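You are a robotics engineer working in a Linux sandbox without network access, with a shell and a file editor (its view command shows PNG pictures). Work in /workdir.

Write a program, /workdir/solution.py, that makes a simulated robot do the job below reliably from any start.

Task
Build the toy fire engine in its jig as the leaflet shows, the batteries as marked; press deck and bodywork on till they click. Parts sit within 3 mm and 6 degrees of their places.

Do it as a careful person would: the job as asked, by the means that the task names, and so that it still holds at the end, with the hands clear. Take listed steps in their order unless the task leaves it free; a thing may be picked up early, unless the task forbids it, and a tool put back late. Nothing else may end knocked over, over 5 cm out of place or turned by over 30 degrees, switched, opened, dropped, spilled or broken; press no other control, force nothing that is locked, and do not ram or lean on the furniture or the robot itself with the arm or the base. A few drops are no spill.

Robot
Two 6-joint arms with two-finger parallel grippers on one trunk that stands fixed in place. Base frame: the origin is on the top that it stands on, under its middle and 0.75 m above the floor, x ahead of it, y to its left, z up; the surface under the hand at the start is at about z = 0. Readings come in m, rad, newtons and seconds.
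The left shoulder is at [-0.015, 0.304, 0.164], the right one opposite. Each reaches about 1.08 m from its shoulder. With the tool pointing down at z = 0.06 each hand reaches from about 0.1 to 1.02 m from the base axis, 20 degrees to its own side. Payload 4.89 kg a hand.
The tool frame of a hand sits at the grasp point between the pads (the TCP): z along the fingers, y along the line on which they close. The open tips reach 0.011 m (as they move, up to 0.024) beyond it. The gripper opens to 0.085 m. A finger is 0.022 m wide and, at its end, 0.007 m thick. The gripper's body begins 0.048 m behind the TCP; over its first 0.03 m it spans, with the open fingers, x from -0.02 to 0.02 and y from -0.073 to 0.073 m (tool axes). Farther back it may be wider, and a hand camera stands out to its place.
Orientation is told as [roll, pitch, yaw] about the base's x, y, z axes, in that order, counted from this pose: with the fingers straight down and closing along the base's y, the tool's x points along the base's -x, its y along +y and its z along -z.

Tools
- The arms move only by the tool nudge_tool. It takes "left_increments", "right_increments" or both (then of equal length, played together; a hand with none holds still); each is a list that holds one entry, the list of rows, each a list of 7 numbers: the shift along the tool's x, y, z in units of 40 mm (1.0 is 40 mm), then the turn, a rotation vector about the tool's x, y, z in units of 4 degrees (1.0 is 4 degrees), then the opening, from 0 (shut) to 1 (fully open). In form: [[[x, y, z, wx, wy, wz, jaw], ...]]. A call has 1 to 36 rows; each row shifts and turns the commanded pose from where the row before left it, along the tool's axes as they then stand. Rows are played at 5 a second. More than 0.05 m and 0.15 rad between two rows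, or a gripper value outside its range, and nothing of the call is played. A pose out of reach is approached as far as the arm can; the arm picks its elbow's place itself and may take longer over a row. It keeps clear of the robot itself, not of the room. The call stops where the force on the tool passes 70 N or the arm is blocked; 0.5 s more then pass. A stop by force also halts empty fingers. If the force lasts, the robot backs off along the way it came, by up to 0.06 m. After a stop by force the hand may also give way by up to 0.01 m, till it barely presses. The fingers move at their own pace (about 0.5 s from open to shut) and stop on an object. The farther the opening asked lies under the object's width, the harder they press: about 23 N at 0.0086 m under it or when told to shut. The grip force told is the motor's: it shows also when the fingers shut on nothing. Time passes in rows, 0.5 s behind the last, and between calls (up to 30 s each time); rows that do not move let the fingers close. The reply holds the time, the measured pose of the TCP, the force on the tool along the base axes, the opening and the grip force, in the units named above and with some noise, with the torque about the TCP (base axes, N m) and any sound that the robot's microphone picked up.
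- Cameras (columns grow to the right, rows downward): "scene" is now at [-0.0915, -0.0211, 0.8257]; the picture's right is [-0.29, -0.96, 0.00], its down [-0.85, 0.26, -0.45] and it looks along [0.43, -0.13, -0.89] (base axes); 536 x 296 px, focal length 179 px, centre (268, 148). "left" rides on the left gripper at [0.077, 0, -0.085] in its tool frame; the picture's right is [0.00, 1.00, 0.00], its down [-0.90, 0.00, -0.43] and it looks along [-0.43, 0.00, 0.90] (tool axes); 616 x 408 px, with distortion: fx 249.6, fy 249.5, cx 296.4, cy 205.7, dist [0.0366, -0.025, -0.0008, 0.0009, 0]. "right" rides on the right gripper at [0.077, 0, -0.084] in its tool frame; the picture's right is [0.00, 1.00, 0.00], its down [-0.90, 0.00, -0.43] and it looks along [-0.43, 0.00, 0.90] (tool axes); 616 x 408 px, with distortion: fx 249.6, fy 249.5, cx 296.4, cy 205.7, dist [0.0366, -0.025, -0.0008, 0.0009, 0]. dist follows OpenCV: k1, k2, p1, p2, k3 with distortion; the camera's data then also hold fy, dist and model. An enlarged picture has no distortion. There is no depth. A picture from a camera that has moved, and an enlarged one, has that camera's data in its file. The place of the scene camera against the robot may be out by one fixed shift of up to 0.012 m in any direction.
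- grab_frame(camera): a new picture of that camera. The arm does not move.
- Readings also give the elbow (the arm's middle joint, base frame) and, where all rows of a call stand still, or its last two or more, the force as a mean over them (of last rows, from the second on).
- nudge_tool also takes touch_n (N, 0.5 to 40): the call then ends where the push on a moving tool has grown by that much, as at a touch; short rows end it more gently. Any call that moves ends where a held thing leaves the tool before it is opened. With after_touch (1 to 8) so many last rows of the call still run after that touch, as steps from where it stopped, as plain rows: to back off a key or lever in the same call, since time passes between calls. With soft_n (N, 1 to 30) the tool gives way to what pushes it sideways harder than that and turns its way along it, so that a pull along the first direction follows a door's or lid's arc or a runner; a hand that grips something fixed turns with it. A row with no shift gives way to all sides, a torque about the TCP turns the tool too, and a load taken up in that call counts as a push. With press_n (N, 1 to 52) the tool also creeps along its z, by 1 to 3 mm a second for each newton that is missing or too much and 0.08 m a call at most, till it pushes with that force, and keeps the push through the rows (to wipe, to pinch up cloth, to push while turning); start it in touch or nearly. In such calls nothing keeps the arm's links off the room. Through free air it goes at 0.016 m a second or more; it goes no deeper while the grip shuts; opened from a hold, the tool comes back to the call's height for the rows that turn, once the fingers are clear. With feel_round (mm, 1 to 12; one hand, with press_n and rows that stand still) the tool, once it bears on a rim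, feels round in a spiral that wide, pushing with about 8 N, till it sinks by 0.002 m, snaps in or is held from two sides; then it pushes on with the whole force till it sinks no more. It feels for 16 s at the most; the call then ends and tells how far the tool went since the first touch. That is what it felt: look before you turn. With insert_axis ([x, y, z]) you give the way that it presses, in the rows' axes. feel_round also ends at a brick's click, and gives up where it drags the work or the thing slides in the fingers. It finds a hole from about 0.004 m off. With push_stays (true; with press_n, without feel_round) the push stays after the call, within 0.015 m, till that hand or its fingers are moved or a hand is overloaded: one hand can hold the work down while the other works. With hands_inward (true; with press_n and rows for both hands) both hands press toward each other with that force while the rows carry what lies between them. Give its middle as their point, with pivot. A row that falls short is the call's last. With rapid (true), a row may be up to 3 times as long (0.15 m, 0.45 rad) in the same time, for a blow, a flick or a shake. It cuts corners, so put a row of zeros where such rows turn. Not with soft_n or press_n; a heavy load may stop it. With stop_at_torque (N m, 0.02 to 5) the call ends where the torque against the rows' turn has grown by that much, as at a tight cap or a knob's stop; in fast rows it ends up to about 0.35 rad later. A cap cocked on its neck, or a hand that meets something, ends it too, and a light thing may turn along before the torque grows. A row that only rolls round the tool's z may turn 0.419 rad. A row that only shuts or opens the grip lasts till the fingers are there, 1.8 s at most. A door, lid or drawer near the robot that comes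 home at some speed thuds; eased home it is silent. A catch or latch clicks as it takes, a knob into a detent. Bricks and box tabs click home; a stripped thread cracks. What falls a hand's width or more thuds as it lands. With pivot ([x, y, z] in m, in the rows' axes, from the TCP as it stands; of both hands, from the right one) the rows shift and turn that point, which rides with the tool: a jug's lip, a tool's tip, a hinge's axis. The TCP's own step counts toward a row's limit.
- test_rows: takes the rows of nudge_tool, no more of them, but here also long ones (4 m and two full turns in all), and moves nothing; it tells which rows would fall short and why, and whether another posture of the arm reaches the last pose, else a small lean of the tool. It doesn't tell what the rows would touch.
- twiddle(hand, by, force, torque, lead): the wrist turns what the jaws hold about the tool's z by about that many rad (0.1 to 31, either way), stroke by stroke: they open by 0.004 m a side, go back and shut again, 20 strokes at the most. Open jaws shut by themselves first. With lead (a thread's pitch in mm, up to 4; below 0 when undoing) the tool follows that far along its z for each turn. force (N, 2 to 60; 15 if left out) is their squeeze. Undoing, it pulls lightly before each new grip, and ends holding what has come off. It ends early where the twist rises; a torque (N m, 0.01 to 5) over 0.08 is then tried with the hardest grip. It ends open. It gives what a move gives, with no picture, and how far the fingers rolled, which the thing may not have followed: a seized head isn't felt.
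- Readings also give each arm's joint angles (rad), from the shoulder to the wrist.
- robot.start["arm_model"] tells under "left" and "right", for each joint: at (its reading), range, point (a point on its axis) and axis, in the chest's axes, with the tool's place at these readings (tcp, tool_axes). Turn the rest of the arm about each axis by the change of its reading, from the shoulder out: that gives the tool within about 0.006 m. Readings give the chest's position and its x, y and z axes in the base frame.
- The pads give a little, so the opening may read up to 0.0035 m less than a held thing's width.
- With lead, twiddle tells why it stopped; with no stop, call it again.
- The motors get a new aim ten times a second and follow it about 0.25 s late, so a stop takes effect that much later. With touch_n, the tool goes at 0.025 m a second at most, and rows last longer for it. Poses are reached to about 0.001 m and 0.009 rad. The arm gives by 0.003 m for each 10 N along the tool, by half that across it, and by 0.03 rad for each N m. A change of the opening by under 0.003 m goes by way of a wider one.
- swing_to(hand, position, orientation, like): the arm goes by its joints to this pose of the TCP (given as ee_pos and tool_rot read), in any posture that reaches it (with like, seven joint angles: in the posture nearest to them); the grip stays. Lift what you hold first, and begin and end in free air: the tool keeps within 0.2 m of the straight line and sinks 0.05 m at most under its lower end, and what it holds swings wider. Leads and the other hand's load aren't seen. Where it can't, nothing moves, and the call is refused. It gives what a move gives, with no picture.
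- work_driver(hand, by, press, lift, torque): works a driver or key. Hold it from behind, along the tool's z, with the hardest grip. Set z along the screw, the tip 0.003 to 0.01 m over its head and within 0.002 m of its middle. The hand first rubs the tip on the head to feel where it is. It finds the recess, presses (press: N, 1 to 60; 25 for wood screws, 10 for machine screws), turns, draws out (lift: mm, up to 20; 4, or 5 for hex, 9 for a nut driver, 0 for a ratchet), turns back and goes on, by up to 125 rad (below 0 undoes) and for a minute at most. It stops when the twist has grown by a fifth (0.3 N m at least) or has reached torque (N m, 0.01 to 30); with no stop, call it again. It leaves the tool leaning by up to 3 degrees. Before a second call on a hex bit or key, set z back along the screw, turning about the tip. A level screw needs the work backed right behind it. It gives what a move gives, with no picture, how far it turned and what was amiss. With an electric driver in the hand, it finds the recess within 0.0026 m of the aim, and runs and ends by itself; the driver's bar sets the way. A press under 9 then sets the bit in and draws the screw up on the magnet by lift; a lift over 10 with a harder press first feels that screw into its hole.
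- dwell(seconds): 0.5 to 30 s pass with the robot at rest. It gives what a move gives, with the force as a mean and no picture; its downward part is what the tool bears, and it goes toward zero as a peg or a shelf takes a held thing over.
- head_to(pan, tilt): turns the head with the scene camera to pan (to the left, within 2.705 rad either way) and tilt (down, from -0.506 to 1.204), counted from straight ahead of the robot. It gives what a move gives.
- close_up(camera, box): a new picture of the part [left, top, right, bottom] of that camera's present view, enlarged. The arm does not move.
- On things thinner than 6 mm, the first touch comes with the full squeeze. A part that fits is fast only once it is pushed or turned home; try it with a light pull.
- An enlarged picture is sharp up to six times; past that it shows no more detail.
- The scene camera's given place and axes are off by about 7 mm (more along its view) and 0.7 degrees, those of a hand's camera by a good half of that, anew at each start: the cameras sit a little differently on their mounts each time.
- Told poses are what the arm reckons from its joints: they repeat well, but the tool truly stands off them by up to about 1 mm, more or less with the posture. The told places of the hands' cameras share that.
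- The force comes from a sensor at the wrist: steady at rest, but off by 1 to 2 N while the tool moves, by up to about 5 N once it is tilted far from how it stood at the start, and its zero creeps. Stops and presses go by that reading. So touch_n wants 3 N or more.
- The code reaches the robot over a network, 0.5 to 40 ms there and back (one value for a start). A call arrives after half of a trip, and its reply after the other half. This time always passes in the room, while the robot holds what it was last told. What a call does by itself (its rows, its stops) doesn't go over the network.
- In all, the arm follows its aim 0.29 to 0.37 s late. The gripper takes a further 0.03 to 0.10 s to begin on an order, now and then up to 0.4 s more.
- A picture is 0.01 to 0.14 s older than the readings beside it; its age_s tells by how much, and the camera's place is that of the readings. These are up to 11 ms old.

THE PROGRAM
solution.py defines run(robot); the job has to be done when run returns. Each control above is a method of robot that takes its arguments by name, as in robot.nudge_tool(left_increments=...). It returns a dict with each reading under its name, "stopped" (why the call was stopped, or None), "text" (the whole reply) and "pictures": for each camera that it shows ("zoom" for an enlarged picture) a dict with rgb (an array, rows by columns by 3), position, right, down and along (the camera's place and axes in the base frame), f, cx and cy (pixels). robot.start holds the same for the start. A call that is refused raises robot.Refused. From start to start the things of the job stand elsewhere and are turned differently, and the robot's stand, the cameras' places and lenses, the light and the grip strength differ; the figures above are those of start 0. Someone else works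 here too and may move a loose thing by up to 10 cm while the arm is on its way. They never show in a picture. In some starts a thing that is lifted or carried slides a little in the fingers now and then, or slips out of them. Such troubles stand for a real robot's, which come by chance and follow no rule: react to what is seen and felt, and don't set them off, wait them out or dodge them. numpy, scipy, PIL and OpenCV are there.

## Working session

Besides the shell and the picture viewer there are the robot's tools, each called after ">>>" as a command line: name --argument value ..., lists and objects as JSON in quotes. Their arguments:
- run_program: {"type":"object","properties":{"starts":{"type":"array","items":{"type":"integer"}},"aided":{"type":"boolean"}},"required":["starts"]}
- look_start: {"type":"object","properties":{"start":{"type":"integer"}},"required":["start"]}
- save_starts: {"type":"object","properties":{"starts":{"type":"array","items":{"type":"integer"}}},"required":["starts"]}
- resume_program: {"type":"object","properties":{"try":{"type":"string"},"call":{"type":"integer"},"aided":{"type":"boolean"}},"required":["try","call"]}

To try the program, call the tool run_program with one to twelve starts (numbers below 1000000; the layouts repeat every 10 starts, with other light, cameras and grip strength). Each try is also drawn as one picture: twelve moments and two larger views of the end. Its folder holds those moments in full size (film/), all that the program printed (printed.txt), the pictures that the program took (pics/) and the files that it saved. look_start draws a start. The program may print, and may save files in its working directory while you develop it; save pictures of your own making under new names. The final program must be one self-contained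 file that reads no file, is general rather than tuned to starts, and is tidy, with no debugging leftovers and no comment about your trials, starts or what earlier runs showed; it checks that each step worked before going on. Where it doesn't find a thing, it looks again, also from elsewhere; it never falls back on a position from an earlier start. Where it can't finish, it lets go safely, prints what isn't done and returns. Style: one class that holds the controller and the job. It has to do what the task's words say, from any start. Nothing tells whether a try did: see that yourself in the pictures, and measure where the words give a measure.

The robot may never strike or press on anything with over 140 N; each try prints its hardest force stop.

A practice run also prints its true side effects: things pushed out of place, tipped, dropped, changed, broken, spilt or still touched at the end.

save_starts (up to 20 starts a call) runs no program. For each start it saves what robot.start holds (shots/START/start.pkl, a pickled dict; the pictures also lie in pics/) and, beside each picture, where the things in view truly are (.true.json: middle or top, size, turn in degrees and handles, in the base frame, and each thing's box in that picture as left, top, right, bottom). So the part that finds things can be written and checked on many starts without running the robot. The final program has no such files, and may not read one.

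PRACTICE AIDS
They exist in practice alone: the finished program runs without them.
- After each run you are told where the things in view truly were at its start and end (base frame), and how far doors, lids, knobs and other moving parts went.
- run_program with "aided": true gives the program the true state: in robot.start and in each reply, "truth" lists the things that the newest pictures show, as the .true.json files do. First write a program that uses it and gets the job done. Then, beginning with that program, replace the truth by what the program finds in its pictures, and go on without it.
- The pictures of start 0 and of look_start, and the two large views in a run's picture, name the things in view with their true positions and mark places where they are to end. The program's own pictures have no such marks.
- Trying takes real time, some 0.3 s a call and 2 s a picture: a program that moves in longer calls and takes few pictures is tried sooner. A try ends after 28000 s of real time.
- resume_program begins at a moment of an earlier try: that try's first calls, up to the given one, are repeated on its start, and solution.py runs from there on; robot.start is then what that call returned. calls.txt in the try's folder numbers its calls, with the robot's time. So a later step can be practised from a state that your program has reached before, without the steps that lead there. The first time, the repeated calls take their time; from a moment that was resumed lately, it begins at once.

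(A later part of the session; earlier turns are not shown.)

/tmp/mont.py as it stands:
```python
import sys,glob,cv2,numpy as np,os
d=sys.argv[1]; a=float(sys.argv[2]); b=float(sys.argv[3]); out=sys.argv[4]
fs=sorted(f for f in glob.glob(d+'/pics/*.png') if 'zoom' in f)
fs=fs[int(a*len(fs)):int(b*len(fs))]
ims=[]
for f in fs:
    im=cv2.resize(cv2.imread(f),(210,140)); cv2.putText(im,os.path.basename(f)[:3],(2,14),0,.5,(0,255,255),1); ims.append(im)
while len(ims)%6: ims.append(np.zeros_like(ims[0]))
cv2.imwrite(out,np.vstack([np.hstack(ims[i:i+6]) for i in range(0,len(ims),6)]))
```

View /tmp/m.png

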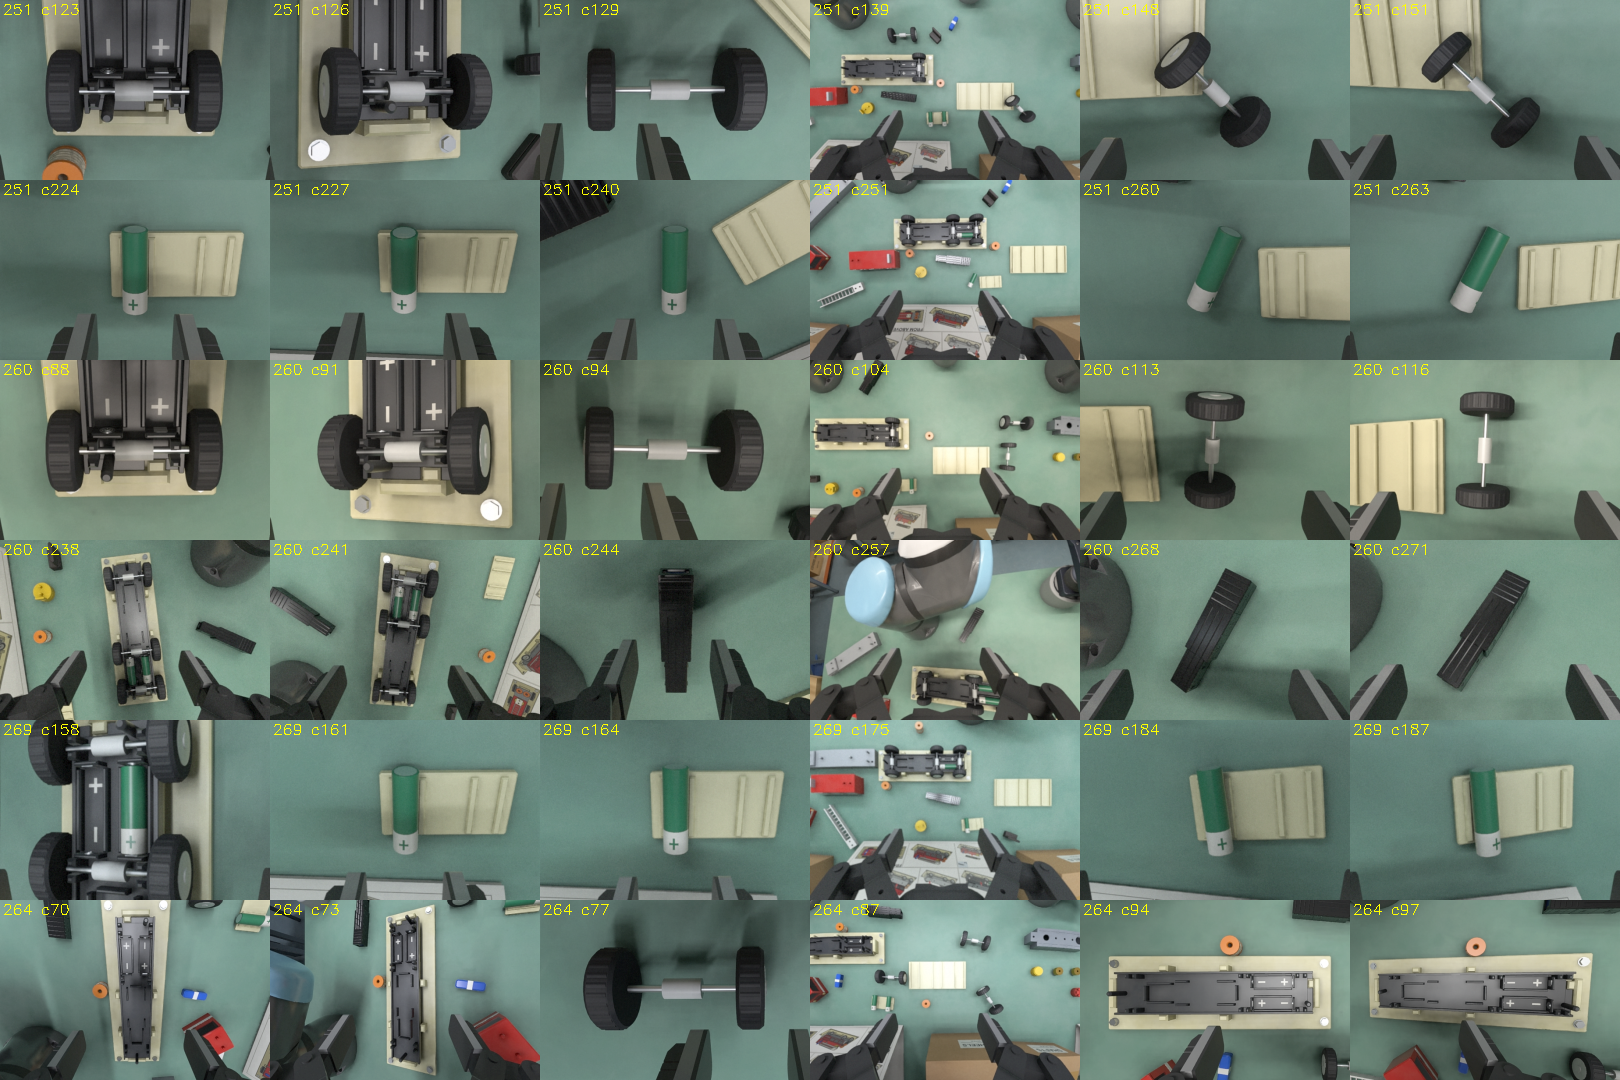

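```bash
cd /workdir && for sk in "251 129 140" "251 227 252" "260 94 105" "260 244 258" "269 164 176" "264 77 88"; do set -- $sk; echo "== $1"; sed -n "$2,$3p" runs/053_start$1/calls.txt | awk '{printf "%s:%s:%s  ", $1,$2,$4}'; echo; done; grep -n "def pick" -A48 src/g_do.py; grep -n "def fit_in" -A32 src/g_do.py; grep -n "def holds" -A14 src/*.py
```

```text
== 251
129:237.4:close_up  130:237.6:test_rows  131:238.6:nudge_tool  132:240.3:nudge_tool  133:241.3:nudge_tool  134:241.3:test_rows  135:244.1:nudge_tool  136:245.1:nudge_tool  137:245.2:test_rows  138:250.2:nudge_tool  139:250.2:grab_frame  140:250.5:test_rows  
== 251
227:364.9:close_up  228:365.0:test_rows  229:366.0:nudge_tool  230:367.6:nudge_tool  231:368.6:nudge_tool  232:369.7:nudge_tool  233:369.7:test_rows  234:373.4:nudge_tool  235:376.0:nudge_tool  236:377.0:nudge_tool  237:378.5:nudge_tool  238:378.6:test_rows  239:380.8:nudge_tool  240:380.8:close_up  241:380.9:test_rows  242:382.0:nudge_tool  243:383.6:nudge_tool  244:384.6:nudge_tool  245:385.7:nudge_tool  246:385.7:test_rows  247:387.7:nudge_tool  248:388.8:nudge_tool  249:388.8:test_rows  250:391.0:nudge_tool  251:391.1:grab_frame  252:391.5:test_rows  
== 260
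94:174.2:close_up  95:174.4:test_rows  96:175.5:nudge_tool  97:177.2:nudge_tool  98:178.3:nudge_tool  99:178.4:test_rows  100:180.7:nudge_tool  101:181.8:nudge_tool  102:181.8:test_rows  103:185.9:nudge_tool  104:185.9:grab_frame  105:186.2:test_rows  
== 260
244:376.8:close_up  245:377.8:test_rows  246:378.9:nudge_tool  247:380.6:nudge_tool  248:381.8:nudge_tool  249:382.9:nudge_tool  250:382.9:test_rows  251:384.8:nudge_tool  252:385.9:nudge_tool  253:394.1:nudge_tool  254:396.0:nudge_tool  255:396.1:test_rows  256:403.0:nudge_tool  257:403.0:grab_frame  258:409.8:nudge_tool  
== 269
164:262.0:close_up  165:262.1:test_rows  166:263.2:nudge_tool  167:264.8:nudge_tool  168:265.9:nudge_tool  169:266.9:nudge_tool  170:267.0:test_rows  171:269.0:nudge_tool  172:270.1:nudge_tool  173:270.1:test_rows  174:272.0:nudge_tool  175:272.0:grab_frame  176:272.4:test_rows  
== 264
77:169.4:close_up  78:169.6:test_rows  79:170.6:nudge_tool  80:172.2:nudge_tool  81:173.3:nudge_tool  82:173.3:test_rows  83:175.3:nudge_tool  84:176.3:nudge_tool  85:176.4:test_rows  86:181.4:nudge_tool  87:181.4:grab_frame  88:181.7:test_rows  
50:    def pick(self, plan):
51-        """Takes hold of the plan's part; False where that failed or has to be planned anew."""
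52-        hand, part, expected = plan.hand, plan.part, take_of(plan)
53-        if not (self.calibrate(hand) and self.travel(hand, backed(expected, plan.rise), plan.opening)):
54-            part.barred.append((hand, expected))
55-            return False
56-        gone = self.look_at(hand, part)
57-        as_planned = not gone and norm(turn_of(inv(expected) @ take_of(plan))) < .3 and self.pick_room(plan)
58-        if as_planned and self.grasp(plan):
59-            return True
60-        if gone is None or gone is part:
61-            part.barred.append((hand, take_of(plan) if as_planned else expected))
62-        if gone or len(part.barred) % 3 == 0:
63-            self.find_again(gone or part)
64-        return False
65-
66-    def lost(self, plan):
67-        """Tells whether the part has left the fingers, and then finds it again."""
68-        if self.holds(plan):
69-            return False
70-        plan.part.pose = self.tool(plan.hand) @ inv(plan.hold)
71-        self.move(plan.hand, raised(self.aim[plan.hand], .04))
72-        self.find_again(plan.part)
73-        return True
74-
75-    def carry(self, plan):
76-        """Takes the held part to above its goal; tells whether it is still in the hand there."""
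77-        path = self.carry_path(plan, self.aim[plan.hand])
78-        if not (path and self.reaches(plan.hand, path + [plan.goal @ plan.hold])):
79-            plan.part.barred.append((plan.hand, take_of(plan)))
80-            self.let_go(plan, plan.rise)
81-            return False
82-        stopped = self.play(plan.hand, path, still=2)
83-        if self.lost(plan):
84-            return False
85-        if stopped:
86-            self.put_back(plan)
87-        return not stopped
88-
89-    def set_down(self, plan, place):
90-        """Lowers the held part, which is above this pose, till it stands, and lets it go; False if it fell first."""
91-        self.move(plan.hand, raised(place @ plan.hold, -6 * MM), touch_n=4, step=.002)
92-        if self.lost(plan):
93-            return False
94-        self.let_go(plan, plan.rise)
95-        plan.part.pose = place
96-        return True
97-
98-    def put_back(self, plan):
278:    def fit_in(self, plan):
279-        """Takes a part to its place and leaves it there; tells whether it got so far."""
280-        if not (self.pick(plan) and self.carry(plan)):
281-            return False
282-        done = self.set_in(plan)
283-        if done:
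284-            self.let_go(plan, plan.entry + .035)
285-        elif not self.lost(plan):
286-            self.put_back(plan)
287-        return done
288-
289-    def finish(self, part):
290-        """Makes sure that a part left at its place sits there and, where it should, has clicked home."""
291-        step = self.step
292-        part.pose = self.seat_of(step)
293-        place = self.check(part)
294-        seen = place is not None and (step.name in self.clicked or not step.click)
295-        if not (seen or self.heard() or all(self.press(step, part.pose, top) for top in TOPS[step.kind])
296-                or self.heard()):
297-            self.find_again(part)
298-            return False
299-        self.forget(part)
300-        self.built[step.name] = Record(kind=step.kind, pose=self.seat_of(step, flat()) if place is None else place)
301-        self.secure()
302-        return True
303-
304-    def put_on(self, step):
305-        """Does one step of the leaflet; tells whether it worked."""
306-        self.step, surveys = step, 0
307-        if step.kind == 'battery' and not self.plus_forward and not self.read_marks():
308-            return False
309-        for _ in range(14):
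310-            fallen_in = [part for part in self.lying(step.kind) for alike, _ in ALIKE.get(step.kind, [(flat(), 0)])
src/g_do.py:19:    def holds(self, plan):
src/g_do.py-20-        return abs(self.width(plan.hand) - plan.width) < 4.5 and self.now[plan.hand + '_grasp_force'] > 5
src/g_do.py-21-
src/g_do.py-22-    def let_go(self, plan, height):
src/g_do.py-23-        self.set_jaw(plan.hand, plan.width + RELEASE)
src/g_do.py-24-        self.move(plan.hand, backed(self.aim[plan.hand], height), still=1)
src/g_do.py-25-
src/g_do.py-26-    def grasp(self, plan):
src/g_do.py-27-        """Comes down on the part from above it and shuts the fingers; tells whether they hold it."""
src/g_do.py-28-        hand, take = plan.hand, take_of(plan)
src/g_do.py-29-        top = moved(plan.part.pose, SHAPES[plan.part.kind].corners)[:, 2].max()
src/g_do.py-30-        tips = moved(take, gripper(round(plan.opening)).corners)[:, 2].min()
src/g_do.py-31-        near = backed(take, plan.rise - .01)
src/g_do.py-32-        above = line(self.aim[hand], near) + line(near, backed(take, top + .01 - tips))
src/g_do.py-33-        if not self.reaches(hand, above + [take]):
```

>>> run_program --starts '[270,271,272,273,274,275,276,277,278,279,4381,90127]'

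```text
start 270: the program ran to its end; ended at 664 s after 431 calls; force stops 0; side effects: none; picture: runs/054_start270/film.png
truly, at the start (base frame, m): chassis middle [0.155, 0.008, 0.015], turned 69.0 degrees; wheel axle middle [0.243, 0.228, 0.022], turned -3.0 degrees; wheel axle middle [0.35, 0.201, 0.022], turned -94.0 degrees; wheel axle middle [0.387, -0.299, 0.022], turned 50.0 degrees; drive gearbox middle [0.09, -0.241, 0.011], turned -31.0 degrees; penlight battery middle [0.448, -0.112, 0.012], turned 1.0 degrees; penlight battery middle [0.449, -0.159, 0.012], turned 1.0 degrees; bench seat middle [0.425, -0.447, 0.017], turned 2.0 degrees; hose reel middle [0.467, -0.288, 0.01], turned -73.0 degrees; hose reel middle [0.283, -0.052, 0.01], turned 94.0 degrees; deck middle [0.154, -0.565, 0.018], turned -4.0 degrees; cab middle [0.395, -0.755, 0.029], turned 7.0 degrees; light bar middle [0.515, -0.542, 0.008], turned -149.0 degrees; tank body middle [0.366, -0.592, 0.029], turned 88.0 degrees; turntable middle [0.456, -0.381, 0.012], turned -90.0 degrees; ladder middle [0.45, -0.59, 0.006], turned -98.0 degrees
truly, at the end (base frame, m): chassis middle [0.275, -0.279, 0.037], turned -90.0 degrees; wheel axle middle [0.274, -0.379, 0.034], turned -90.0 degrees; wheel axle middle [0.275, -0.237, 0.034], turned -90.0 degrees; wheel axle middle [0.276, -0.165, 0.034], turned 90.0 degrees; penlight battery middle [0.289, -0.201, 0.033], turned -90.0 degrees; penlight battery middle [0.262, -0.202, 0.033], turned 90.0 degrees; bench seat middle [0.274, -0.368, 0.076], turned -90.0 degrees; hose reel middle [0.261, -0.168, 0.062], turned -44.0 degrees; hose reel middle [0.291, -0.169, 0.062], turned 63.0 degrees; deck middle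 [0.275, -0.282, 0.049], turned -91.0 degrees; cab middle [0.274, -0.378, 0.081], turned -91.0 degrees; light bar middle [0.274, -0.391, 0.112], turned -91.0 degrees; tank body middle [0.275, -0.272, 0.081], turned -91.0 degrees; turntable middle [0.276, -0.222, 0.108], turned -90.0 degrees; ladder middle [0.275, -0.29, 0.116], turned -90.0 degrees; carton of ladders middle [0.65, -0.72, 0.055], turned -92.0 degrees
The fire engine is built.

start 271: the program ran to its end; ended at 760 s after 479 calls; force stops 0; side effects: none; picture: runs/054_start271/film.png
truly, at the start (base frame, m): chassis middle [0.243, 0.03, 0.015], turned -92.0 degrees; wheel axle middle [0.407, 0.214, 0.022], turned 132.0 degrees; wheel axle middle [0.065, -0.119, 0.022], turned 117.0 degrees; wheel axle middle [0.164, -0.221, 0.022], turned -177.0 degrees; drive gearbox middle [0.365, -0.238, 0.011], turned -97.0 degrees; penlight battery middle [0.439, -0.085, 0.012], turned 2.0 degrees; penlight battery middle [0.441, -0.131, 0.012], turned 2.0 degrees; bench seat middle [0.164, -0.115, 0.017], turned -45.0 degrees; hose reel middle [0.321, -0.098, 0.01], turned -9.0 degrees; hose reel middle [0.342, -0.382, 0.01], turned 64.0 degrees; deck middle [0.171, -0.688, 0.018], turned -48.0 degrees; cab middle [0.353, -0.702, 0.029], turned 52.0 degrees; light bar middle [0.104, -0.288, 0.008], turned 31.0 degrees; tank body middle [0.365, -0.492, 0.029], turned 92.0 degrees; turntable middle [0.404, -0.345, 0.012], turned 131.0 degrees; ladder middle [0.48, -0.621, 0.006], turned -68.0 degrees
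truly, at the end (base frame, m): chassis middle [0.276, -0.281, 0.037], turned -90.0 degrees; wheel axle middle [0.276, -0.238, 0.034], turned 90.0 degrees; wheel axle middle [0.276, -0.167, 0.034], turned 90.0 degrees; wheel axle middle [0.276, -0.381, 0.034], turned 90.0 degrees; drive gearbox middle [0.276, -0.31, 0.037], turned -90.0 degrees; penlight battery middle [0.29, -0.203, 0.033], turned -90.0 degrees; penlight battery middle [0.263, -0.204, 0.033], turned 90.0 degrees; bench seat middle [0.276, -0.369, 0.076], turned -90.0 degrees; hose reel middle [0.29, -0.17, 0.062], turned -69.0 degrees; hose reel middle [0.261, -0.17, 0.062], turned 34.0 degrees; deck middle [0.276, -0.284, 0.049], turned -90.0 degrees; cab middle [0.276, -0.38, 0.081], turned -90.0 degrees; light bar middle [0.276, -0.393, 0.112], turned 90.0 degrees; tank body middle [0.276, -0.274, 0.081], turned -90.0 degrees; turntable middle [0.275, -0.224, 0.108], turned -90.0 degrees; ladder middle [0.276, -0.292, 0.116], turned -90.0 degrees
The fire engine is built.

start 272: the program ran to its end; ended at 623 s after 420 calls; force stops 0; side effects: none; picture: runs/054_start272/film.png
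truly, at the start (base frame, m): chassis middle [0.112, -0.178, 0.015], turned 42.0 degrees; wheel axle middle [0.372, -0.436, 0.022], turned -143.0 degrees; wheel axle middle [0.153, -0.598, 0.022], turned 172.0 degrees; wheel axle middle [0.486, -0.217, 0.022], turned -164.0 degrees; drive gearbox middle [0.419, -0.566, 0.011], turned 105.0 degrees; penlight battery middle [0.468, -0.415, 0.012], turned -8.0 degrees; penlight battery middle [0.462, -0.461, 0.012], turned -8.0 degrees; bench seat middle [0.484, -0.734, 0.017], turned 84.0 degrees; hose reel middle [0.454, -0.314, 0.01], turned -12.0 degrees; hose reel middle [0.487, -0.838, 0.01], turned 109.0 degrees; deck middle [0.107, -0.958, 0.018], turned 85.0 degrees; cab middle [0.353, -0.982, 0.029], turned -103.0 degrees; light bar middle [0.489, -0.621, 0.008], turned 113.0 degrees; tank body middle [0.274, -0.823, 0.029], turned -123.0 degrees; turntable middle [0.353, -0.685, 0.012], turned 16.0 degrees; ladder middle [0.414, -0.833, 0.006], turned -97.0 degrees
truly, at the end (base frame, m): chassis middle [0.275, -0.581, 0.037], turned -90.0 degrees; wheel axle middle [0.275, -0.539, 0.034], turned 90.0 degrees; wheel axle middle [0.276, -0.68, 0.034], turned -90.0 degrees; wheel axle middle [0.276, -0.466, 0.034], turned 90.0 degrees; drive gearbox middle [0.276, -0.61, 0.037], turned -90.0 degrees; penlight battery middle [0.289, -0.502, 0.033], turned -90.0 degrees; penlight battery middle [0.26, -0.504, 0.033], turned 90.0 degrees; bench seat middle [0.276, -0.669, 0.076], turned -90.0 degrees; hose reel middle [0.289, -0.47, 0.062], turned -41.0 degrees; hose reel middle [0.26, -0.469, 0.062], turned 139.0 degrees; deck middle [0.275, -0.584, 0.049], turned -90.0 degrees; cab middle [0.276, -0.68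, 0.081], turned -90.0 degrees; light bar middle [0.276, -0.693, 0.112], turned 91.0 degrees; tank body middle [0.275, -0.574, 0.081], turned -90.0 degrees; turntable middle [0.275, -0.524, 0.108], turned -90.0 degrees; ladder middle [0.276, -0.592, 0.116], turned -89.0 degrees
The fire engine is built.

start 273: the program ran to its end; ended at 655 s after 441 calls; force stops 0; side effects: none; picture: runs/054_start273/film.png
truly, at the start (base frame, m): chassis middle [0.262, 0.386, 0.015], turned -82.0 degrees; wheel axle middle [0.509, 0.48, 0.022], turned 18.0 degrees; wheel axle middle [0.041, 0.25, 0.022], turned -146.0 degrees; wheel axle middle [0.061, 0.125, 0.022], turned 77.0 degrees; drive gearbox middle [0.376, 0.102, 0.011], turned -89.0 degrees; penlight battery middle [0.463, 0.204, 0.012], turned 8.0 degrees; penlight battery middle [0.47, 0.158, 0.012], turned 8.0 degrees; bench seat middle [0.085, 0.026, 0.017], turned -8.0 degrees; hose reel middle [0.555, 0.275, 0.01], turned 172.0 degrees; hose reel middle [0.521, -0.338, 0.01], turned 98.0 degrees; deck middle [0.223, -0.346, 0.018], turned -106.0 degrees; cab middle [0.479, -0.456, 0.029], turned -49.0 degrees; light bar middle [0.29, -0.167, 0.008], turned -95.0 degrees; tank body middle [0.428, -0.225, 0.029], turned -79.0 degrees; turntable middle [0.192, -0.033, 0.012], turned -40.0 degrees; ladder middle [0.42, -0.1, 0.006], turned -169.0 degrees
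truly, at the end (base frame, m): chassis middle [0.275, 0.02, 0.037], turned -90.0 degrees; wheel axle middle [0.275, 0.062, 0.034], turned -90.0 degrees; wheel axle middle [0.275, -0.08, 0.034], turned -90.0 degrees; wheel axle middle [0.275, 0.134, 0.034], turned 90.0 degrees; drive gearbox middle [0.275, -0.009, 0.037], turned -90.0 degrees; penlight battery middle [0.288, 0.098, 0.033], turned -90.0 degrees; penlight battery middle [0.262, 0.097, 0.033], turned 90.0 degrees; bench seat middle [0.276, -0.068, 0.076], turned -90.0 degrees; hose reel middle [0.26, 0.131, 0.062], turned 172.0 degrees; hose reel middle [0.289, 0.131, 0.062], turned 128.0 degrees; deck middle [0.275, 0.017, 0.049], turned -90.0 degrees; cab middle [0.276, -0.079, 0.081], turned -90.0 degrees; light bar middle [0.276, -0.092, 0.112], turned -90.0 degrees; tank body middle [0.275, 0.027, 0.081], turned -90.0 degrees; turntable middle [0.275, 0.077, 0.108], turned -90.0 degrees; ladder middle [0.275, 0.009, 0.116], turned -90.0 degrees
The fire engine is built.

start 274: the program ran to its end; ended at 830 s after 524 calls; force stops 0; side effects: none; picture: runs/054_start274/film.png
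truly, at the start (base frame, m): chassis middle [0.178, 0.112, 0.015], turned 78.0 degrees; wheel axle middle [0.259, 0.176, 0.022], turned -12.0 degrees; wheel axle middle [0.453, 0.227, 0.022], turned -55.0 degrees; wheel axle middle [0.374, -0.092, 0.022], turned 177.0 degrees; drive gearbox middle [0.16, -0.119, 0.011], turned 85.0 degrees; penlight battery middle [0.46, -0.107, 0.012], turned -6.0 degrees; penlight battery middle [0.455, -0.153, 0.012], turned -6.0 degrees; bench seat middle [0.468, -0.616, 0.017], turned 167.0 degrees; hose reel middle [0.21, -0.262, 0.01], turned -176.0 degrees; hose reel middle [0.46, 0.018, 0.01], turned 165.0 degrees; deck middle [0.354, -0.63, 0.018], turned -84.0 degrees; cab middle [0.413, -0.356, 0.029], turned 37.0 degrees; light bar middle [0.384, -0.273, 0.008], turned -99.0 degrees; tank body middle [0.087, -0.622, 0.029], turned 111.0 degrees; turntable middle [0.446, -0.713, 0.012], turned -110.0 degrees; ladder middle [0.488, -0.383, 0.006], turned -90.0 degrees
truly, at the end (base frame, m): chassis middle [0.276, -0.279, 0.037], turned -90.0 degrees; wheel axle middle [0.276, -0.238, 0.034], turned -90.0 degrees; wheel axle middle [0.276, -0.165, 0.034], turned -90.0 degrees; wheel axle middle [0.276, -0.379, 0.034], turned 90.0 degrees; penlight battery middle [0.29, -0.201, 0.033], turned -90.0 degrees; penlight battery middle [0.261, -0.202, 0.033], turned 90.0 degrees; bench seat middle [0.276, -0.368, 0.076], turned -90.0 degrees; hose reel middle [0.261, -0.169, 0.062], turned -176.0 degrees; hose reel middle [0.29, -0.169, 0.062], turned 135.0 degrees; deck middle [0.276, -0.282, 0.049], turned -90.0 degrees; cab middle [0.276, -0.378, 0.081], turned -90.0 degrees; light bar middle [0.276, -0.391, 0.112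], turned -90.0 degrees; tank body middle [0.276, -0.272, 0.081], turned -90.0 degrees; turntable middle [0.275, -0.222, 0.108], turned -89.0 degrees; ladder middle [0.276, -0.29, 0.116], turned -89.0 degrees; carton of ladders middle [0.65, -0.72, 0.055], turned -92.0 degrees
The fire engine is built.

start 275: the program ran to its end; ended at 651 s after 431 calls; force stops 0; side effects: none; picture: runs/054_start275/film.png
truly, at the start (base frame, m): chassis middle [0.21, 0.343, 0.015], turned 70.0 degrees; wheel axle middle [0.343, 0.608, 0.024], turned -149.0 degrees; wheel axle middle [0.461, 0.58, 0.022], turned -89.0 degrees; wheel axle middle [0.404, 0.414, 0.024], turned 6.0 degrees; drive gearbox middle [0.349, 0.257, 0.011], turned 109.0 degrees; penlight battery middle [0.433, 0.257, 0.012], turned -5.0 degrees; penlight battery middle [0.429, 0.211, 0.012], turned -5.0 degrees; bench seat middle [0.381, 0.087, 0.017], turned 38.0 degrees; hose reel middle [0.434, 0.013, 0.01], turned -74.0 degrees; hose reel middle [0.202, -0.033, 0.01], turned -51.0 degrees; deck middle [0.129, -0.143, 0.018], turned -93.0 degrees; cab middle [0.293, -0.369, 0.029], turned -83.0 degrees; light bar middle [0.188, 0.176, 0.008], turned 83.0 degrees; tank body middle [0.289, -0.166, 0.029], turned -118.0 degrees; turntable middle [0.51, -0.176, 0.012], turned 180.0 degrees; ladder middle [0.41, -0.137, 0.006], turned -72.0 degrees
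truly, at the end (base frame, m): chassis middle [0.274, 0.119, 0.037], turned -90.0 degrees; wheel axle middle [0.274, 0.161, 0.034], turned 90.0 degrees; wheel axle middle [0.275, 0.019, 0.034], turned 90.0 degrees; wheel axle middle [0.275, 0.233, 0.034], turned 90.0 degrees; drive gearbox middle [0.274, 0.091, 0.037], turned -90.0 degrees; penlight battery middle [0.287, 0.197, 0.033], turned -90.0 degrees; penlight battery middle [0.261, 0.197, 0.033], turned 90.0 degrees; bench seat middle [0.275, 0.031, 0.076], turned -90.0 degrees; hose reel middle [0.288, 0.23, 0.062], turned -43.0 degrees; hose reel middle [0.259, 0.23, 0.062], turned -50.0 degrees; deck middle [0.274, 0.116, 0.049], turned -90.0 degrees; cab middle [0.275, 0.02, 0.081], turned -90.0 degrees; light bar middle [0.275, 0.007, 0.112], turned 90.0 degrees; tank body middle [0.274, 0.126, 0.081], turned -90.0 degrees; turntable middle [0.274, 0.176, 0.108], turned -89.0 degrees; ladder middle [0.274, 0.108, 0.116], turned -90.0 degrees
The fire engine is built.

start 276: the program ran to its end; ended at 630 s after 417 calls; force stops 0; side effects: none; picture: runs/054_start276/film.png
truly, at the start (base frame, m): chassis middle [0.164, -0.119, 0.015], turned 68.0 degrees; wheel axle middle [0.488, 0.113, 0.022], turned 67.0 degrees; wheel axle middle [0.22, 0.107, 0.022], turned 79.0 degrees; wheel axle middle [0.461, -0.002, 0.022], turned 170.0 degrees; drive gearbox middle [0.355, -0.168, 0.011], turned -82.0 degrees; penlight battery middle [0.467, -0.139, 0.012], turned -3.0 degrees; penlight battery middle [0.465, -0.185, 0.012], turned -3.0 degrees; bench seat middle [0.459, -0.37, 0.017], turned -60.0 degrees; hose reel middle [0.4, -0.331, 0.01], turned -103.0 degrees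; hose reel middle [0.342, -0.305, 0.01], turned -19.0 degrees; deck middle [0.251, -0.614, 0.018], turned 86.0 degrees; cab middle [0.148, -0.607, 0.029], turned 67.0 degrees; light bar middle [0.48, -0.46, 0.008], turned -131.0 degrees; tank body middle [0.381, -0.585, 0.029], turned 47.0 degrees; turntable middle [0.408, -0.459, 0.012], turned 139.0 degrees; ladder middle [0.191, -0.378, 0.006], turned 84.0 degrees
truly, at the end (base frame, m): chassis middle [0.276, -0.28, 0.037], turned -90.0 degrees; wheel axle middle [0.276, -0.166, 0.034], turned 89.0 degrees; wheel axle middle [0.277, -0.238, 0.034], turned 90.0 degrees; wheel axle middle [0.276, -0.379, 0.034], turned 90.0 degrees; drive gearbox middle [0.276, -0.309, 0.037], turned -90.0 degrees; penlight battery middle [0.29, -0.202, 0.033], turned -90.0 degrees; penlight battery middle [0.262, -0.203, 0.033], turned 90.0 degrees; bench seat middle [0.276, -0.368, 0.076], turned -90.0 degrees; hose reel middle [0.291, -0.168, 0.062], turned -73.0 degrees; hose reel middle [0.262, -0.168, 0.062], turned -19.0 degrees; deck middle [0.276, -0.283, 0.049], turned -90.0 degrees; cab middle [0.275, -0.379, 0.081], turned -90.0 degrees; light bar middle [0.275, -0.392, 0.112], turned -90.0 degrees; tank body middle [0.276, -0.273, 0.081], turned -90.0 degrees; turntable middle [0.276, -0.223, 0.108], turned -90.0 degrees; ladder middle [0.276, -0.291, 0.116], turned -90.0 degrees
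The fire engine is built.

start 277: the program ran to its end; ended at 780 s after 459 calls; force stops 0; side effects: none; picture: runs/054_start277/film.png
truly, at the start (base frame, m): chassis middle [0.136, -0.215, 0.015], turned -11.0 degrees; wheel axle middle [0.201, -0.012, 0.022], turned 58.0 degrees; wheel axle middle [0.438, -0.011, 0.022], turned -118.0 degrees; wheel axle middle [0.349, -0.255, 0.024], turned -5.0 degrees; drive gearbox middle [0.478, -0.157, 0.011], turned 119.0 degrees; penlight battery middle [0.43, -0.41, 0.012], turned 24.0 degrees; penlight battery middle [0.448, -0.452, 0.012], turned 24.0 degrees; bench seat middle [0.204, -0.525, 0.017], turned -10.0 degrees; hose reel middle [0.518, -0.729, 0.01], turned 25.0 degrees; hose reel middle [0.208, -0.703, 0.01], turned 167.0 degrees; cab middle [0.395, -0.604, 0.029], turned -176.0 degrees; light bar middle [0.414, -0.331, 0.008], turned -78.0 degrees; tank body middle [0.359, -0.746, 0.029], turned -61.0 degrees; turntable middle [0.46, -0.747, 0.012], turned 69.0 degrees; ladder middle [0.277, -0.912, 0.006], turned -22.0 degrees; leaflet middle [0.607, -0.473, 0.133], turned -92.0 degrees
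truly, at the end (base frame, m): chassis middle [0.275, -0.48, 0.037], turned -90.0 degrees; wheel axle middle [0.275, -0.438, 0.034], turned -90.0 degrees; wheel axle middle [0.275, -0.58, 0.034], turned 90.0 degrees; wheel axle middle [0.275, -0.367, 0.034], turned -90.0 degrees; drive gearbox middle [0.276, -0.509, 0.037], turned -90.0 degrees; penlight battery middle [0.289, -0.402, 0.033], turned -90.0 degrees; penlight battery middle [0.261, -0.402, 0.033], turned 90.0 degrees; hose reel middle [0.261, -0.37, 0.062], turned 174.0 degrees; hose reel middle [0.29, -0.369, 0.062], turned -133.0 degrees; deck middle [0.275, -0.483, 0.049], turned -90.0 degrees; cab middle [0.275, -0.579, 0.081], turned -90.0 degrees; light bar middle [0.275, -0.592, 0.112], turned -91.0 degrees; tank body middle [0.275, -0.473, 0.081], turned -90.0 degrees; turntable middle [0.275, -0.423, 0.108], turned -90.0 degrees; ladder middle [0.275, -0.491, 0.116], turned -90.0 degrees; leaflet middle [0.607, -0.473, 0.133], turned -92.0 degrees
The fire engine is built.

start 278: the program ran to its end; ended at 814 s after 496 calls; force stops 0; side effects: none; picture: runs/054_start278/film.png
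truly, at the start (base frame, m): chassis middle [0.165, 0.004, 0.015], turned 82.0 degrees; wheel axle middle [0.232, 0.224, 0.022], turned -89.0 degrees; wheel axle middle [0.313, -0.027, 0.024], turned 160.0 degrees; wheel axle middle [0.491, 0.124, 0.022], turned -141.0 degrees; drive gearbox middle [0.368, -0.178, 0.011], turned -76.0 degrees; penlight battery middle [0.47, -0.147, 0.012], turned 12.0 degrees; penlight battery middle [0.48, -0.192, 0.012], turned 12.0 degrees; bench seat middle [0.196, -0.243, 0.017], turned 90.0 degrees; hose reel middle [0.43, -0.33, 0.01], turned -117.0 degrees; hose reel middle [0.404, -0.084, 0.01], turned -11.0 degrees; deck middle [0.147, -0.622, 0.018], turned 134.0 degrees; light bar middle [0.355, -0.293, 0.008], turned -44.0 degrees; tank body middle [0.522, -0.508, 0.029], turned 2.0 degrees; turntable middle [0.381, -0.407, 0.012], turned 173.0 degrees; ladder middle [0.113, -0.272, 0.006], turned 112.0 degrees; leaflet middle [0.624, -0.21, 0.133], turned -91.0 degrees
truly, at the end (base frame, m): chassis middle [0.275, -0.281, 0.037], turned -90.0 degrees; wheel axle middle [0.275, -0.167, 0.034], turned -90.0 degrees; wheel axle middle [0.275, -0.38, 0.034], turned 90.0 degrees; wheel axle middle [0.275, -0.239, 0.034], turned -90.0 degrees; drive gearbox middle [0.275, -0.31, 0.037], turned -90.0 degrees; penlight battery middle [0.261, -0.204, 0.033], turned 90.0 degrees; penlight battery middle [0.29, -0.203, 0.033], turned -90.0 degrees; bench seat middle [0.275, -0.369, 0.076], turned -90.0 degrees; hose reel middle [0.29, -0.17, 0.062], turned -86.0 degrees; hose reel middle [0.261, -0.169, 0.062], turned -11.0 degrees; deck middle [0.275, -0.284, 0.049], turned -90.0 degrees; cab middle [0.275, -0.38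, 0.081], turned -90.0 degrees; light bar middle [0.275, -0.393, 0.112], turned -89.0 degrees; tank body middle [0.275, -0.274, 0.081], turned -90.0 degrees; turntable middle [0.275, -0.224, 0.108], turned -90.0 degrees; ladder middle [0.276, -0.292, 0.116], turned -90.0 degrees
The fire engine is built.

start 279: the program ran to its end; ended at 761 s after 497 calls; force stops 0; side effects: none; picture: runs/054_start279/film.png
truly, at the start (base frame, m): chassis middle [0.097, -0.224, 0.015], turned -150.0 degrees; wheel axle middle [0.309, -0.107, 0.022], turned 96.0 degrees; wheel axle middle [0.47, -0.197, 0.022], turned 60.0 degrees; wheel axle middle [0.23, -0.313, 0.022], turned -40.0 degrees; drive gearbox middle [0.386, -0.518, 0.011], turned -101.0 degrees; penlight battery middle [0.472, -0.393, 0.012], turned 3.0 degrees; penlight battery middle [0.475, -0.439, 0.012], turned 3.0 degrees; bench seat middle [0.511, -0.29, 0.017], turned 159.0 degrees; hose reel middle [0.149, -0.598, 0.01], turned -118.0 degrees; hose reel middle [0.345, -0.709, 0.01], turned -9.0 degrees; deck middle [0.255, -0.876, 0.018], turned -89.0 degrees; cab middle [0.447, -0.997, 0.029], turned 155.0 degrees; tank body middle [0.344, -0.863, 0.029], turned -90.0 degrees; turntable middle [0.479, -0.593, 0.012], turned -69.0 degrees; ladder middle [0.483, -0.866, 0.006], turned -145.0 degrees; motor cap middle [0.355, 0.085, 0.008], turned -90.0 degrees
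truly, at the end (base frame, m): chassis middle [0.275, -0.58, 0.037], turned -90.0 degrees; wheel axle middle [0.275, -0.538, 0.034], turned -90.0 degrees; wheel axle middle [0.275, -0.466, 0.034], turned -90.0 degrees; wheel axle middle [0.275, -0.68, 0.034], turned -90.0 degrees; drive gearbox middle [0.275, -0.61, 0.037], turned -90.0 degrees; penlight battery middle [0.288, -0.503, 0.033], turned -90.0 degrees; penlight battery middle [0.261, -0.503, 0.033], turned 90.0 degrees; bench seat middle [0.275, -0.668, 0.076], turned -90.0 degrees; hose reel middle [0.261, -0.469, 0.062], turned -58.0 degrees; hose reel middle [0.289, -0.469, 0.062], turned -9.0 degrees; deck middle [0.275, -0.583, 0.049], turned -90.0 degrees; cab middle [0.275, -0.679, 0.081], turned -90.0 degrees; light bar middle [0.275, -0.692, 0.112], turned -90.0 degrees; tank body middle [0.275, -0.573, 0.081], turned -90.0 degrees; turntable middle [0.275, -0.523, 0.108], turned -90.0 degrees; ladder middle [0.275, -0.591, 0.116], turned -90.0 degrees
The fire engine is built.

start 4381: the program ran to its end; ended at 908 s after 572 calls; force stops 0; side effects: none; picture: runs/054_start4381/film.png
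truly, at the start (base frame, m): chassis middle [0.243, 0.03, 0.015], turned -92.0 degrees; wheel axle middle [0.407, 0.214, 0.022], turned 132.0 degrees; wheel axle middle [0.065, -0.119, 0.022], turned 117.0 degrees; wheel axle middle [0.164, -0.221, 0.022], turned -177.0 degrees; drive gearbox middle [0.365, -0.238, 0.011], turned -97.0 degrees; penlight battery middle [0.439, -0.085, 0.012], turned 2.0 degrees; penlight battery middle [0.441, -0.131, 0.012], turned 2.0 degrees; bench seat middle [0.164, -0.115, 0.017], turned -45.0 degrees; hose reel middle [0.321, -0.098, 0.01], turned -9.0 degrees; hose reel middle [0.342, -0.382, 0.01], turned 64.0 degrees; deck middle [0.171, -0.688, 0.018], turned -48.0 degrees; cab middle [0.353, -0.702, 0.029], turned 52.0 degrees; tank body middle [0.365, -0.492, 0.029], turned 92.0 degrees; turntable middle [0.404, -0.345, 0.012], turned 131.0 degrees; ladder middle [0.48, -0.621, 0.006], turned -68.0 degrees; leaflet middle [0.612, -0.277, 0.133], turned -90.0 degrees
truly, at the end (base frame, m): chassis middle [0.276, -0.281, 0.037], turned -90.0 degrees; wheel axle middle [0.276, -0.238, 0.034], turned 90.0 degrees; wheel axle middle [0.276, -0.166, 0.034], turned 90.0 degrees; wheel axle middle [0.276, -0.38, 0.034], turned 90.0 degrees; drive gearbox middle [0.276, -0.31, 0.037], turned -90.0 degrees; penlight battery middle [0.29, -0.203, 0.033], turned -90.0 degrees; penlight battery middle [0.262, -0.203, 0.033], turned 90.0 degrees; hose reel middle [0.291, -0.17, 0.062], turned -69.0 degrees; hose reel middle [0.262, -0.17, 0.062], turned 33.0 degrees; deck middle [0.276, -0.284, 0.049], turned -90.0 degrees; cab middle [0.276, -0.38, 0.081], turned -90.0 degrees; light bar middle [0.276, -0.393, 0.112],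 turned -90.0 degrees; tank body middle [0.276, -0.274, 0.081], turned -90.0 degrees; turntable middle [0.276, -0.224, 0.108], turned -90.0 degrees; ladder middle [0.275, -0.292, 0.116], turned -90.0 degrees; carton of ladders middle [0.65, -0.72, 0.055], turned -92.0 degrees
The fire engine is built.

start 90127: the program ran to its end; ended at 1034 s after 594 calls; force stops 0; side effects: none; picture: runs/054_start90127/film.png
truly, at the start (base frame, m): chassis middle [0.136, -0.215, 0.015], turned -11.0 degrees; wheel axle middle [0.201, -0.012, 0.022], turned 58.0 degrees; wheel axle middle [0.438, -0.011, 0.022], turned -118.0 degrees; wheel axle middle [0.349, -0.255, 0.024], turned -5.0 degrees; drive gearbox middle [0.478, -0.157, 0.011], turned 119.0 degrees; penlight battery middle [0.43, -0.41, 0.012], turned 24.0 degrees; penlight battery middle [0.448, -0.452, 0.012], turned 24.0 degrees; bench seat middle [0.204, -0.525, 0.017], turned -10.0 degrees; hose reel middle [0.518, -0.729, 0.01], turned 25.0 degrees; hose reel middle [0.208, -0.703, 0.01], turned 167.0 degrees; deck middle [0.092, -0.666, 0.018], turned 103.0 degrees; cab middle [0.395, -0.604, 0.029], turned -176.0 degrees; light bar middle [0.414, -0.331, 0.008], turned -78.0 degrees; tank body middle [0.359, -0.746, 0.029], turned -61.0 degrees; turntable middle [0.46, -0.747, 0.012], turned 69.0 degrees; ladder middle [0.277, -0.912, 0.006], turned -22.0 degrees
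truly, at the end (base frame, m): chassis middle [0.275, -0.479, 0.037], turned -90.0 degrees; wheel axle middle [0.275, -0.438, 0.034], turned -90.0 degrees; wheel axle middle [0.275, -0.58, 0.034], turned 90.0 degrees; wheel axle middle [0.275, -0.366, 0.034], turned -90.0 degrees; drive gearbox middle [0.275, -0.508, 0.037], turned -90.0 degrees; penlight battery middle [0.289, -0.402, 0.033], turned -90.0 degrees; penlight battery middle [0.262, -0.402, 0.033], turned 89.0 degrees; hose reel middle [0.261, -0.369, 0.062], turned 174.0 degrees; hose reel middle [0.29, -0.368, 0.062], turned -133.0 degrees; deck middle [0.275, -0.482, 0.049], turned -90.0 degrees; cab middle [0.276, -0.578, 0.081], turned -90.0 degrees; light bar middle [0.276, -0.591, 0.112], turned -90.0 degrees; tank body middle [0.275, -0.472, 0.081], turned -90.0 degrees; turntable middle [0.275, -0.422, 0.108], turned -89.0 degrees; ladder middle [0.276, -0.49, 0.116], turned -90.0 degrees; leaflet middle [0.607, -0.473, 0.133], turned -92.0 degrees
The fire engine is built.
```

```bash
cd /workdir && python /tmp/mont.py runs/054_start270 .40 .58 /tmp/a1.png; python /tmp/mont.py runs/054_start274 .46 .66 /tmp/a2.png; python /tmp/mont.py runs/054_start277 .68 .82 /tmp/a3.png; python /tmp/mont.py runs/054_start4381 .70 .84 /tmp/a4.png;  python /tmp/mont.py runs/054_start90127 .70 .86 /tmp/a5.png; python - <<'E'
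import cv2,numpy as np
out=[]
for k,s in enumerate((270,274,277,4381,90127),1):
    i=cv2.imread(f'/tmp/a{k}.png'); i=(255*(i/255.)**.75).astype(np.uint8); cv2.putText(i,str(s),(60,14),0,.6,(255,0,255),2); out.append(i)
cv2.imwrite('/tmp/m1.png',np.vstack(out[:2])); cv2.imwrite('/tmp/m2.png',np.vstack(out[2:]))
for s in list(range(270,280))+[4381,90127]:
    L=[l.split() for l in open(f'/workdir/runs/054_start{s}/calls.txt')]
    g=[int(l[0]) for l in L if l[-1]=='grab_frame']
    groups=[[g[0]]]
    for k in g[1:]:
        if k-groups[-1][-1]<=9: groups[-1].append(k)
        else: groups.append([k])
    print(s,[(x[0],x[-1],len(x)) for x in groups])
    for x in groups[2:]:
        print('    ',' '.join(f"{l[0]}:{l[1]}:{l[3][:5]}" for l in L[x[0]-15:x[0]]))
E
```

```text
270 [(4, 4, 1), (23, 35, 5)]
271 [(4, 4, 1), (23, 35, 5), (59, 65, 3), (155, 161, 3)]
     45:88.1:close 46:88.3:test_ 47:92.6:nudge 48:92.6:close 49:92.8:test_ 50:98.9:nudge 51:98.9:close 52:99.4:test_ 53:103.9:nudge 54:103.9:close 55:112.1:nudge 56:116.4:nudge 57:116.5:test_ 58:123.7:nudge 59:123.8:grab_
     141:254.6:nudge 142:255.6:nudge 143:256.9:nudge 144:256.9:test_ 145:258.2:nudge 146:258.2:close 147:258.3:test_ 148:260.3:nudge 149:260.3:close 150:261.0:test_ 151:265.6:nudge 152:265.6:close 153:265.8:test_ 154:268.5:nudge 155:268.5:grab_
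272 [(4, 4, 1), (23, 35, 5)]
273 [(4, 4, 1), (23, 32, 4), (51, 67, 6)]
     37:59.8:test_ 38:62.0:nudge 39:62.1:close 40:62.3:test_ 41:64.3:nudge 42:64.3:close 43:64.5:test_ 44:68.5:nudge 45:68.6:close 46:68.8:test_ 47:74.4:nudge 48:74.4:close 49:74.6:test_ 50:78.0:nudge 51:78.0:grab_
274 [(4, 4, 1), (23, 35, 5), (54, 60, 3), (83, 89, 3), (176, 182, 3)]
     40:84.0:nudge 41:85.5:nudge 42:86.6:nudge 43:87.7:nudge 44:87.7:test_ 45:91.2:nudge 46:96.3:nudge 47:97.8:nudge 48:99.3:nudge 49:103.8:test_ 50:110.7:nudge 51:110.8:close 52:115.2:test_ 53:119.5:nudge 54:119.6:grab_
     69:136.7:close 70:159.0:test_ 71:163.5:nudge 72:163.5:close 73:166.1:test_ 74:167.2:nudge 75:169.4:nudge 76:170.5:nudge 77:171.6:nudge 78:171.7:test_ 79:174.8:nudge 80:175.8:nudge 81:175.9:test_ 82:179.0:nudge 83:179.0:grab_
     162:304.9:nudge 163:305.0:close 164:305.6:test_ 165:310.3:nudge 166:310.3:close 167:310.5:test_ 168:311.6:nudge 169:313.3:nudge 170:314.4:nudge 171:314.4:test_ 172:316.3:nudge 173:317.4:nudge 174:317.4:test_ 175:319.5:nudge 176:319.6:grab_
275 [(4, 4, 1), (23, 32, 4), (52, 52, 1)]
     38:60.6:test_ 39:62.8:nudge 40:62.9:close 41:63.1:test_ 42:65.2:nudge 43:65.2:close 44:65.4:test_ 45:69.5:nudge 46:69.5:close 47:69.7:test_ 48:75.4:nudge 49:75.4:close 50:75.6:test_ 51:79.3:nudge 52:79.3:grab_
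276 [(4, 4, 1), (23, 35, 5)]
277 [(4, 4, 1), (23, 35, 5)]
278 [(5, 5, 1), (24, 36, 5), (366, 372, 3)]
     352:582.9:nudge 353:584.0:nudge 354:585.2:nudge 355:585.3:test_ 356:586.6:nudge 357:586.6:close 358:586.7:test_ 359:588.8:nudge 360:588.8:close 361:590.3:test_ 362:593.4:nudge 363:593.5:close 364:594.4:test_ 365:599.1:nudge 366:599.1:grab_
279 [(4, 4, 1), (23, 35, 5), (204, 210, 3), (369, 375, 3)]
     190:292.3:nudge 191:292.4:close 192:293.1:test_ 193:294.1:nudge 194:295.5:nudge 195:296.5:nudge 196:297.5:nudge 197:298.5:nudge 198:299.5:nudge 199:302.0:test_ 200:308.8:nudge 201:308.9:close 202:309.5:test_ 203:314.1:nudge 204:314.1:grab_
     355:521.0:close 356:522.9:test_ 357:529.3:nudge 358:529.3:close 359:530.0:test_ 360:531.0:nudge 361:533.4:nudge 362:534.4:nudge 363:535.4:nudge 364:535.7:test_ 365:537.8:nudge 366:538.8:nudge 367:538.9:test_ 368:545.7:nudge 369:545.7:grab_
4381 [(4, 4, 1), (23, 35, 5), (123, 129, 3), (221, 227, 3), (395, 401, 3), (527, 533, 3)]
     109:204.2:nudge 110:204.2:close 111:204.7:test_ 112:208.6:nudge 113:208.6:close 114:208.8:test_ 115:209.9:nudge 116:211.6:nudge 117:212.7:nudge 118:212.7:test_ 119:214.7:nudge 120:215.8:nudge 121:215.8:test_ 122:221.1:nudge 123:221.1:grab_
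     207:329.9:close 208:331.0:test_ 209:335.9:nudge 210:335.9:close 211:336.1:test_ 212:337.1:nudge 213:338.8:nudge 214:339.9:nudge 215:340.9:nudge 216:341.0:test_ 217:342.8:nudge 218:343.9:nudge 219:343.9:test_ 220:346.0:nudge 221:346.0:grab_
     381:564.5:close 382:565.9:test_ 383:568.3:nudge 384:568.3:close 385:570.1:test_ 386:571.2:nudge 387:573.8:nudge 388:574.9:nudge 389:576.0:nudge 390:576.2:test_ 391:578.5:nudge 392:579.6:nudge 393:579.6:test_ 394:583.7:nudge 395:583.7:grab_
     513:774.3:close 514:785.6:test_ 515:786.6:nudge 516:788.3:nudge 517:789.6:nudge 518:790.6:nudge 519:790.9:test_ 520:795.6:nudge 521:795.6:close 522:800.6:nudge 523:803.9:nudge 524:805.6:nudge 525:805.6:test_ 526:809.7:nudge 527:809.7:grab_
90127 [(4, 4, 1), (23, 35, 5), (217, 223, 3), (273, 279, 3), (496, 502, 3), (549, 555, 3)]
     203:359.7:nudge 204:359.7:close 205:359.8:test_ 206:360.9:nudge 207:362.5:nudge 208:363.5:nudge 209:364.6:nudge 210:364.6:test_ 211:366.6:nudge 212:367.7:nudge 213:375.6:nudge 214:378.9:nudge 215:378.9:test_ 216:385.5:nudge 217:385.5:grab_
     259:469.7:close 260:470.7:test_ 261:475.0:nudge 262:475.0:close 263:476.3:test_ 264:477.4:nudge 265:479.1:nudge 266:480.2:nudge 267:481.2:nudge 268:481.3:test_ 269:483.4:nudge 270:484.4:nudge 271:484.5:test_ 272:489.2:nudge 273:489.2:grab_
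     482:819.0:close 483:820.8:test_ 484:825.8:nudge 485:825.9:close 486:826.2:test_ 487:827.3:nudge 488:829.1:nudge 489:830.1:nudge 490:831.2:nudge 491:831.4:test_ 492:834.3:nudge 493:835.4:nudge 494:835.4:test_ 495:837.5:nudge 496:837.5:grab_
     535:900.4:nudge 536:900.4:close 537:910.8:test_ 538:911.8:nudge 539:913.4:nudge 540:914.5:nudge 541:915.5:nudge 542:916.6:nudge 543:917.7:nudge 544:920.7:test_ 545:923.0:nudge 546:923.0:close 547:928.3:test_ 548:930.8:nudge 549:930.8:grab_
```

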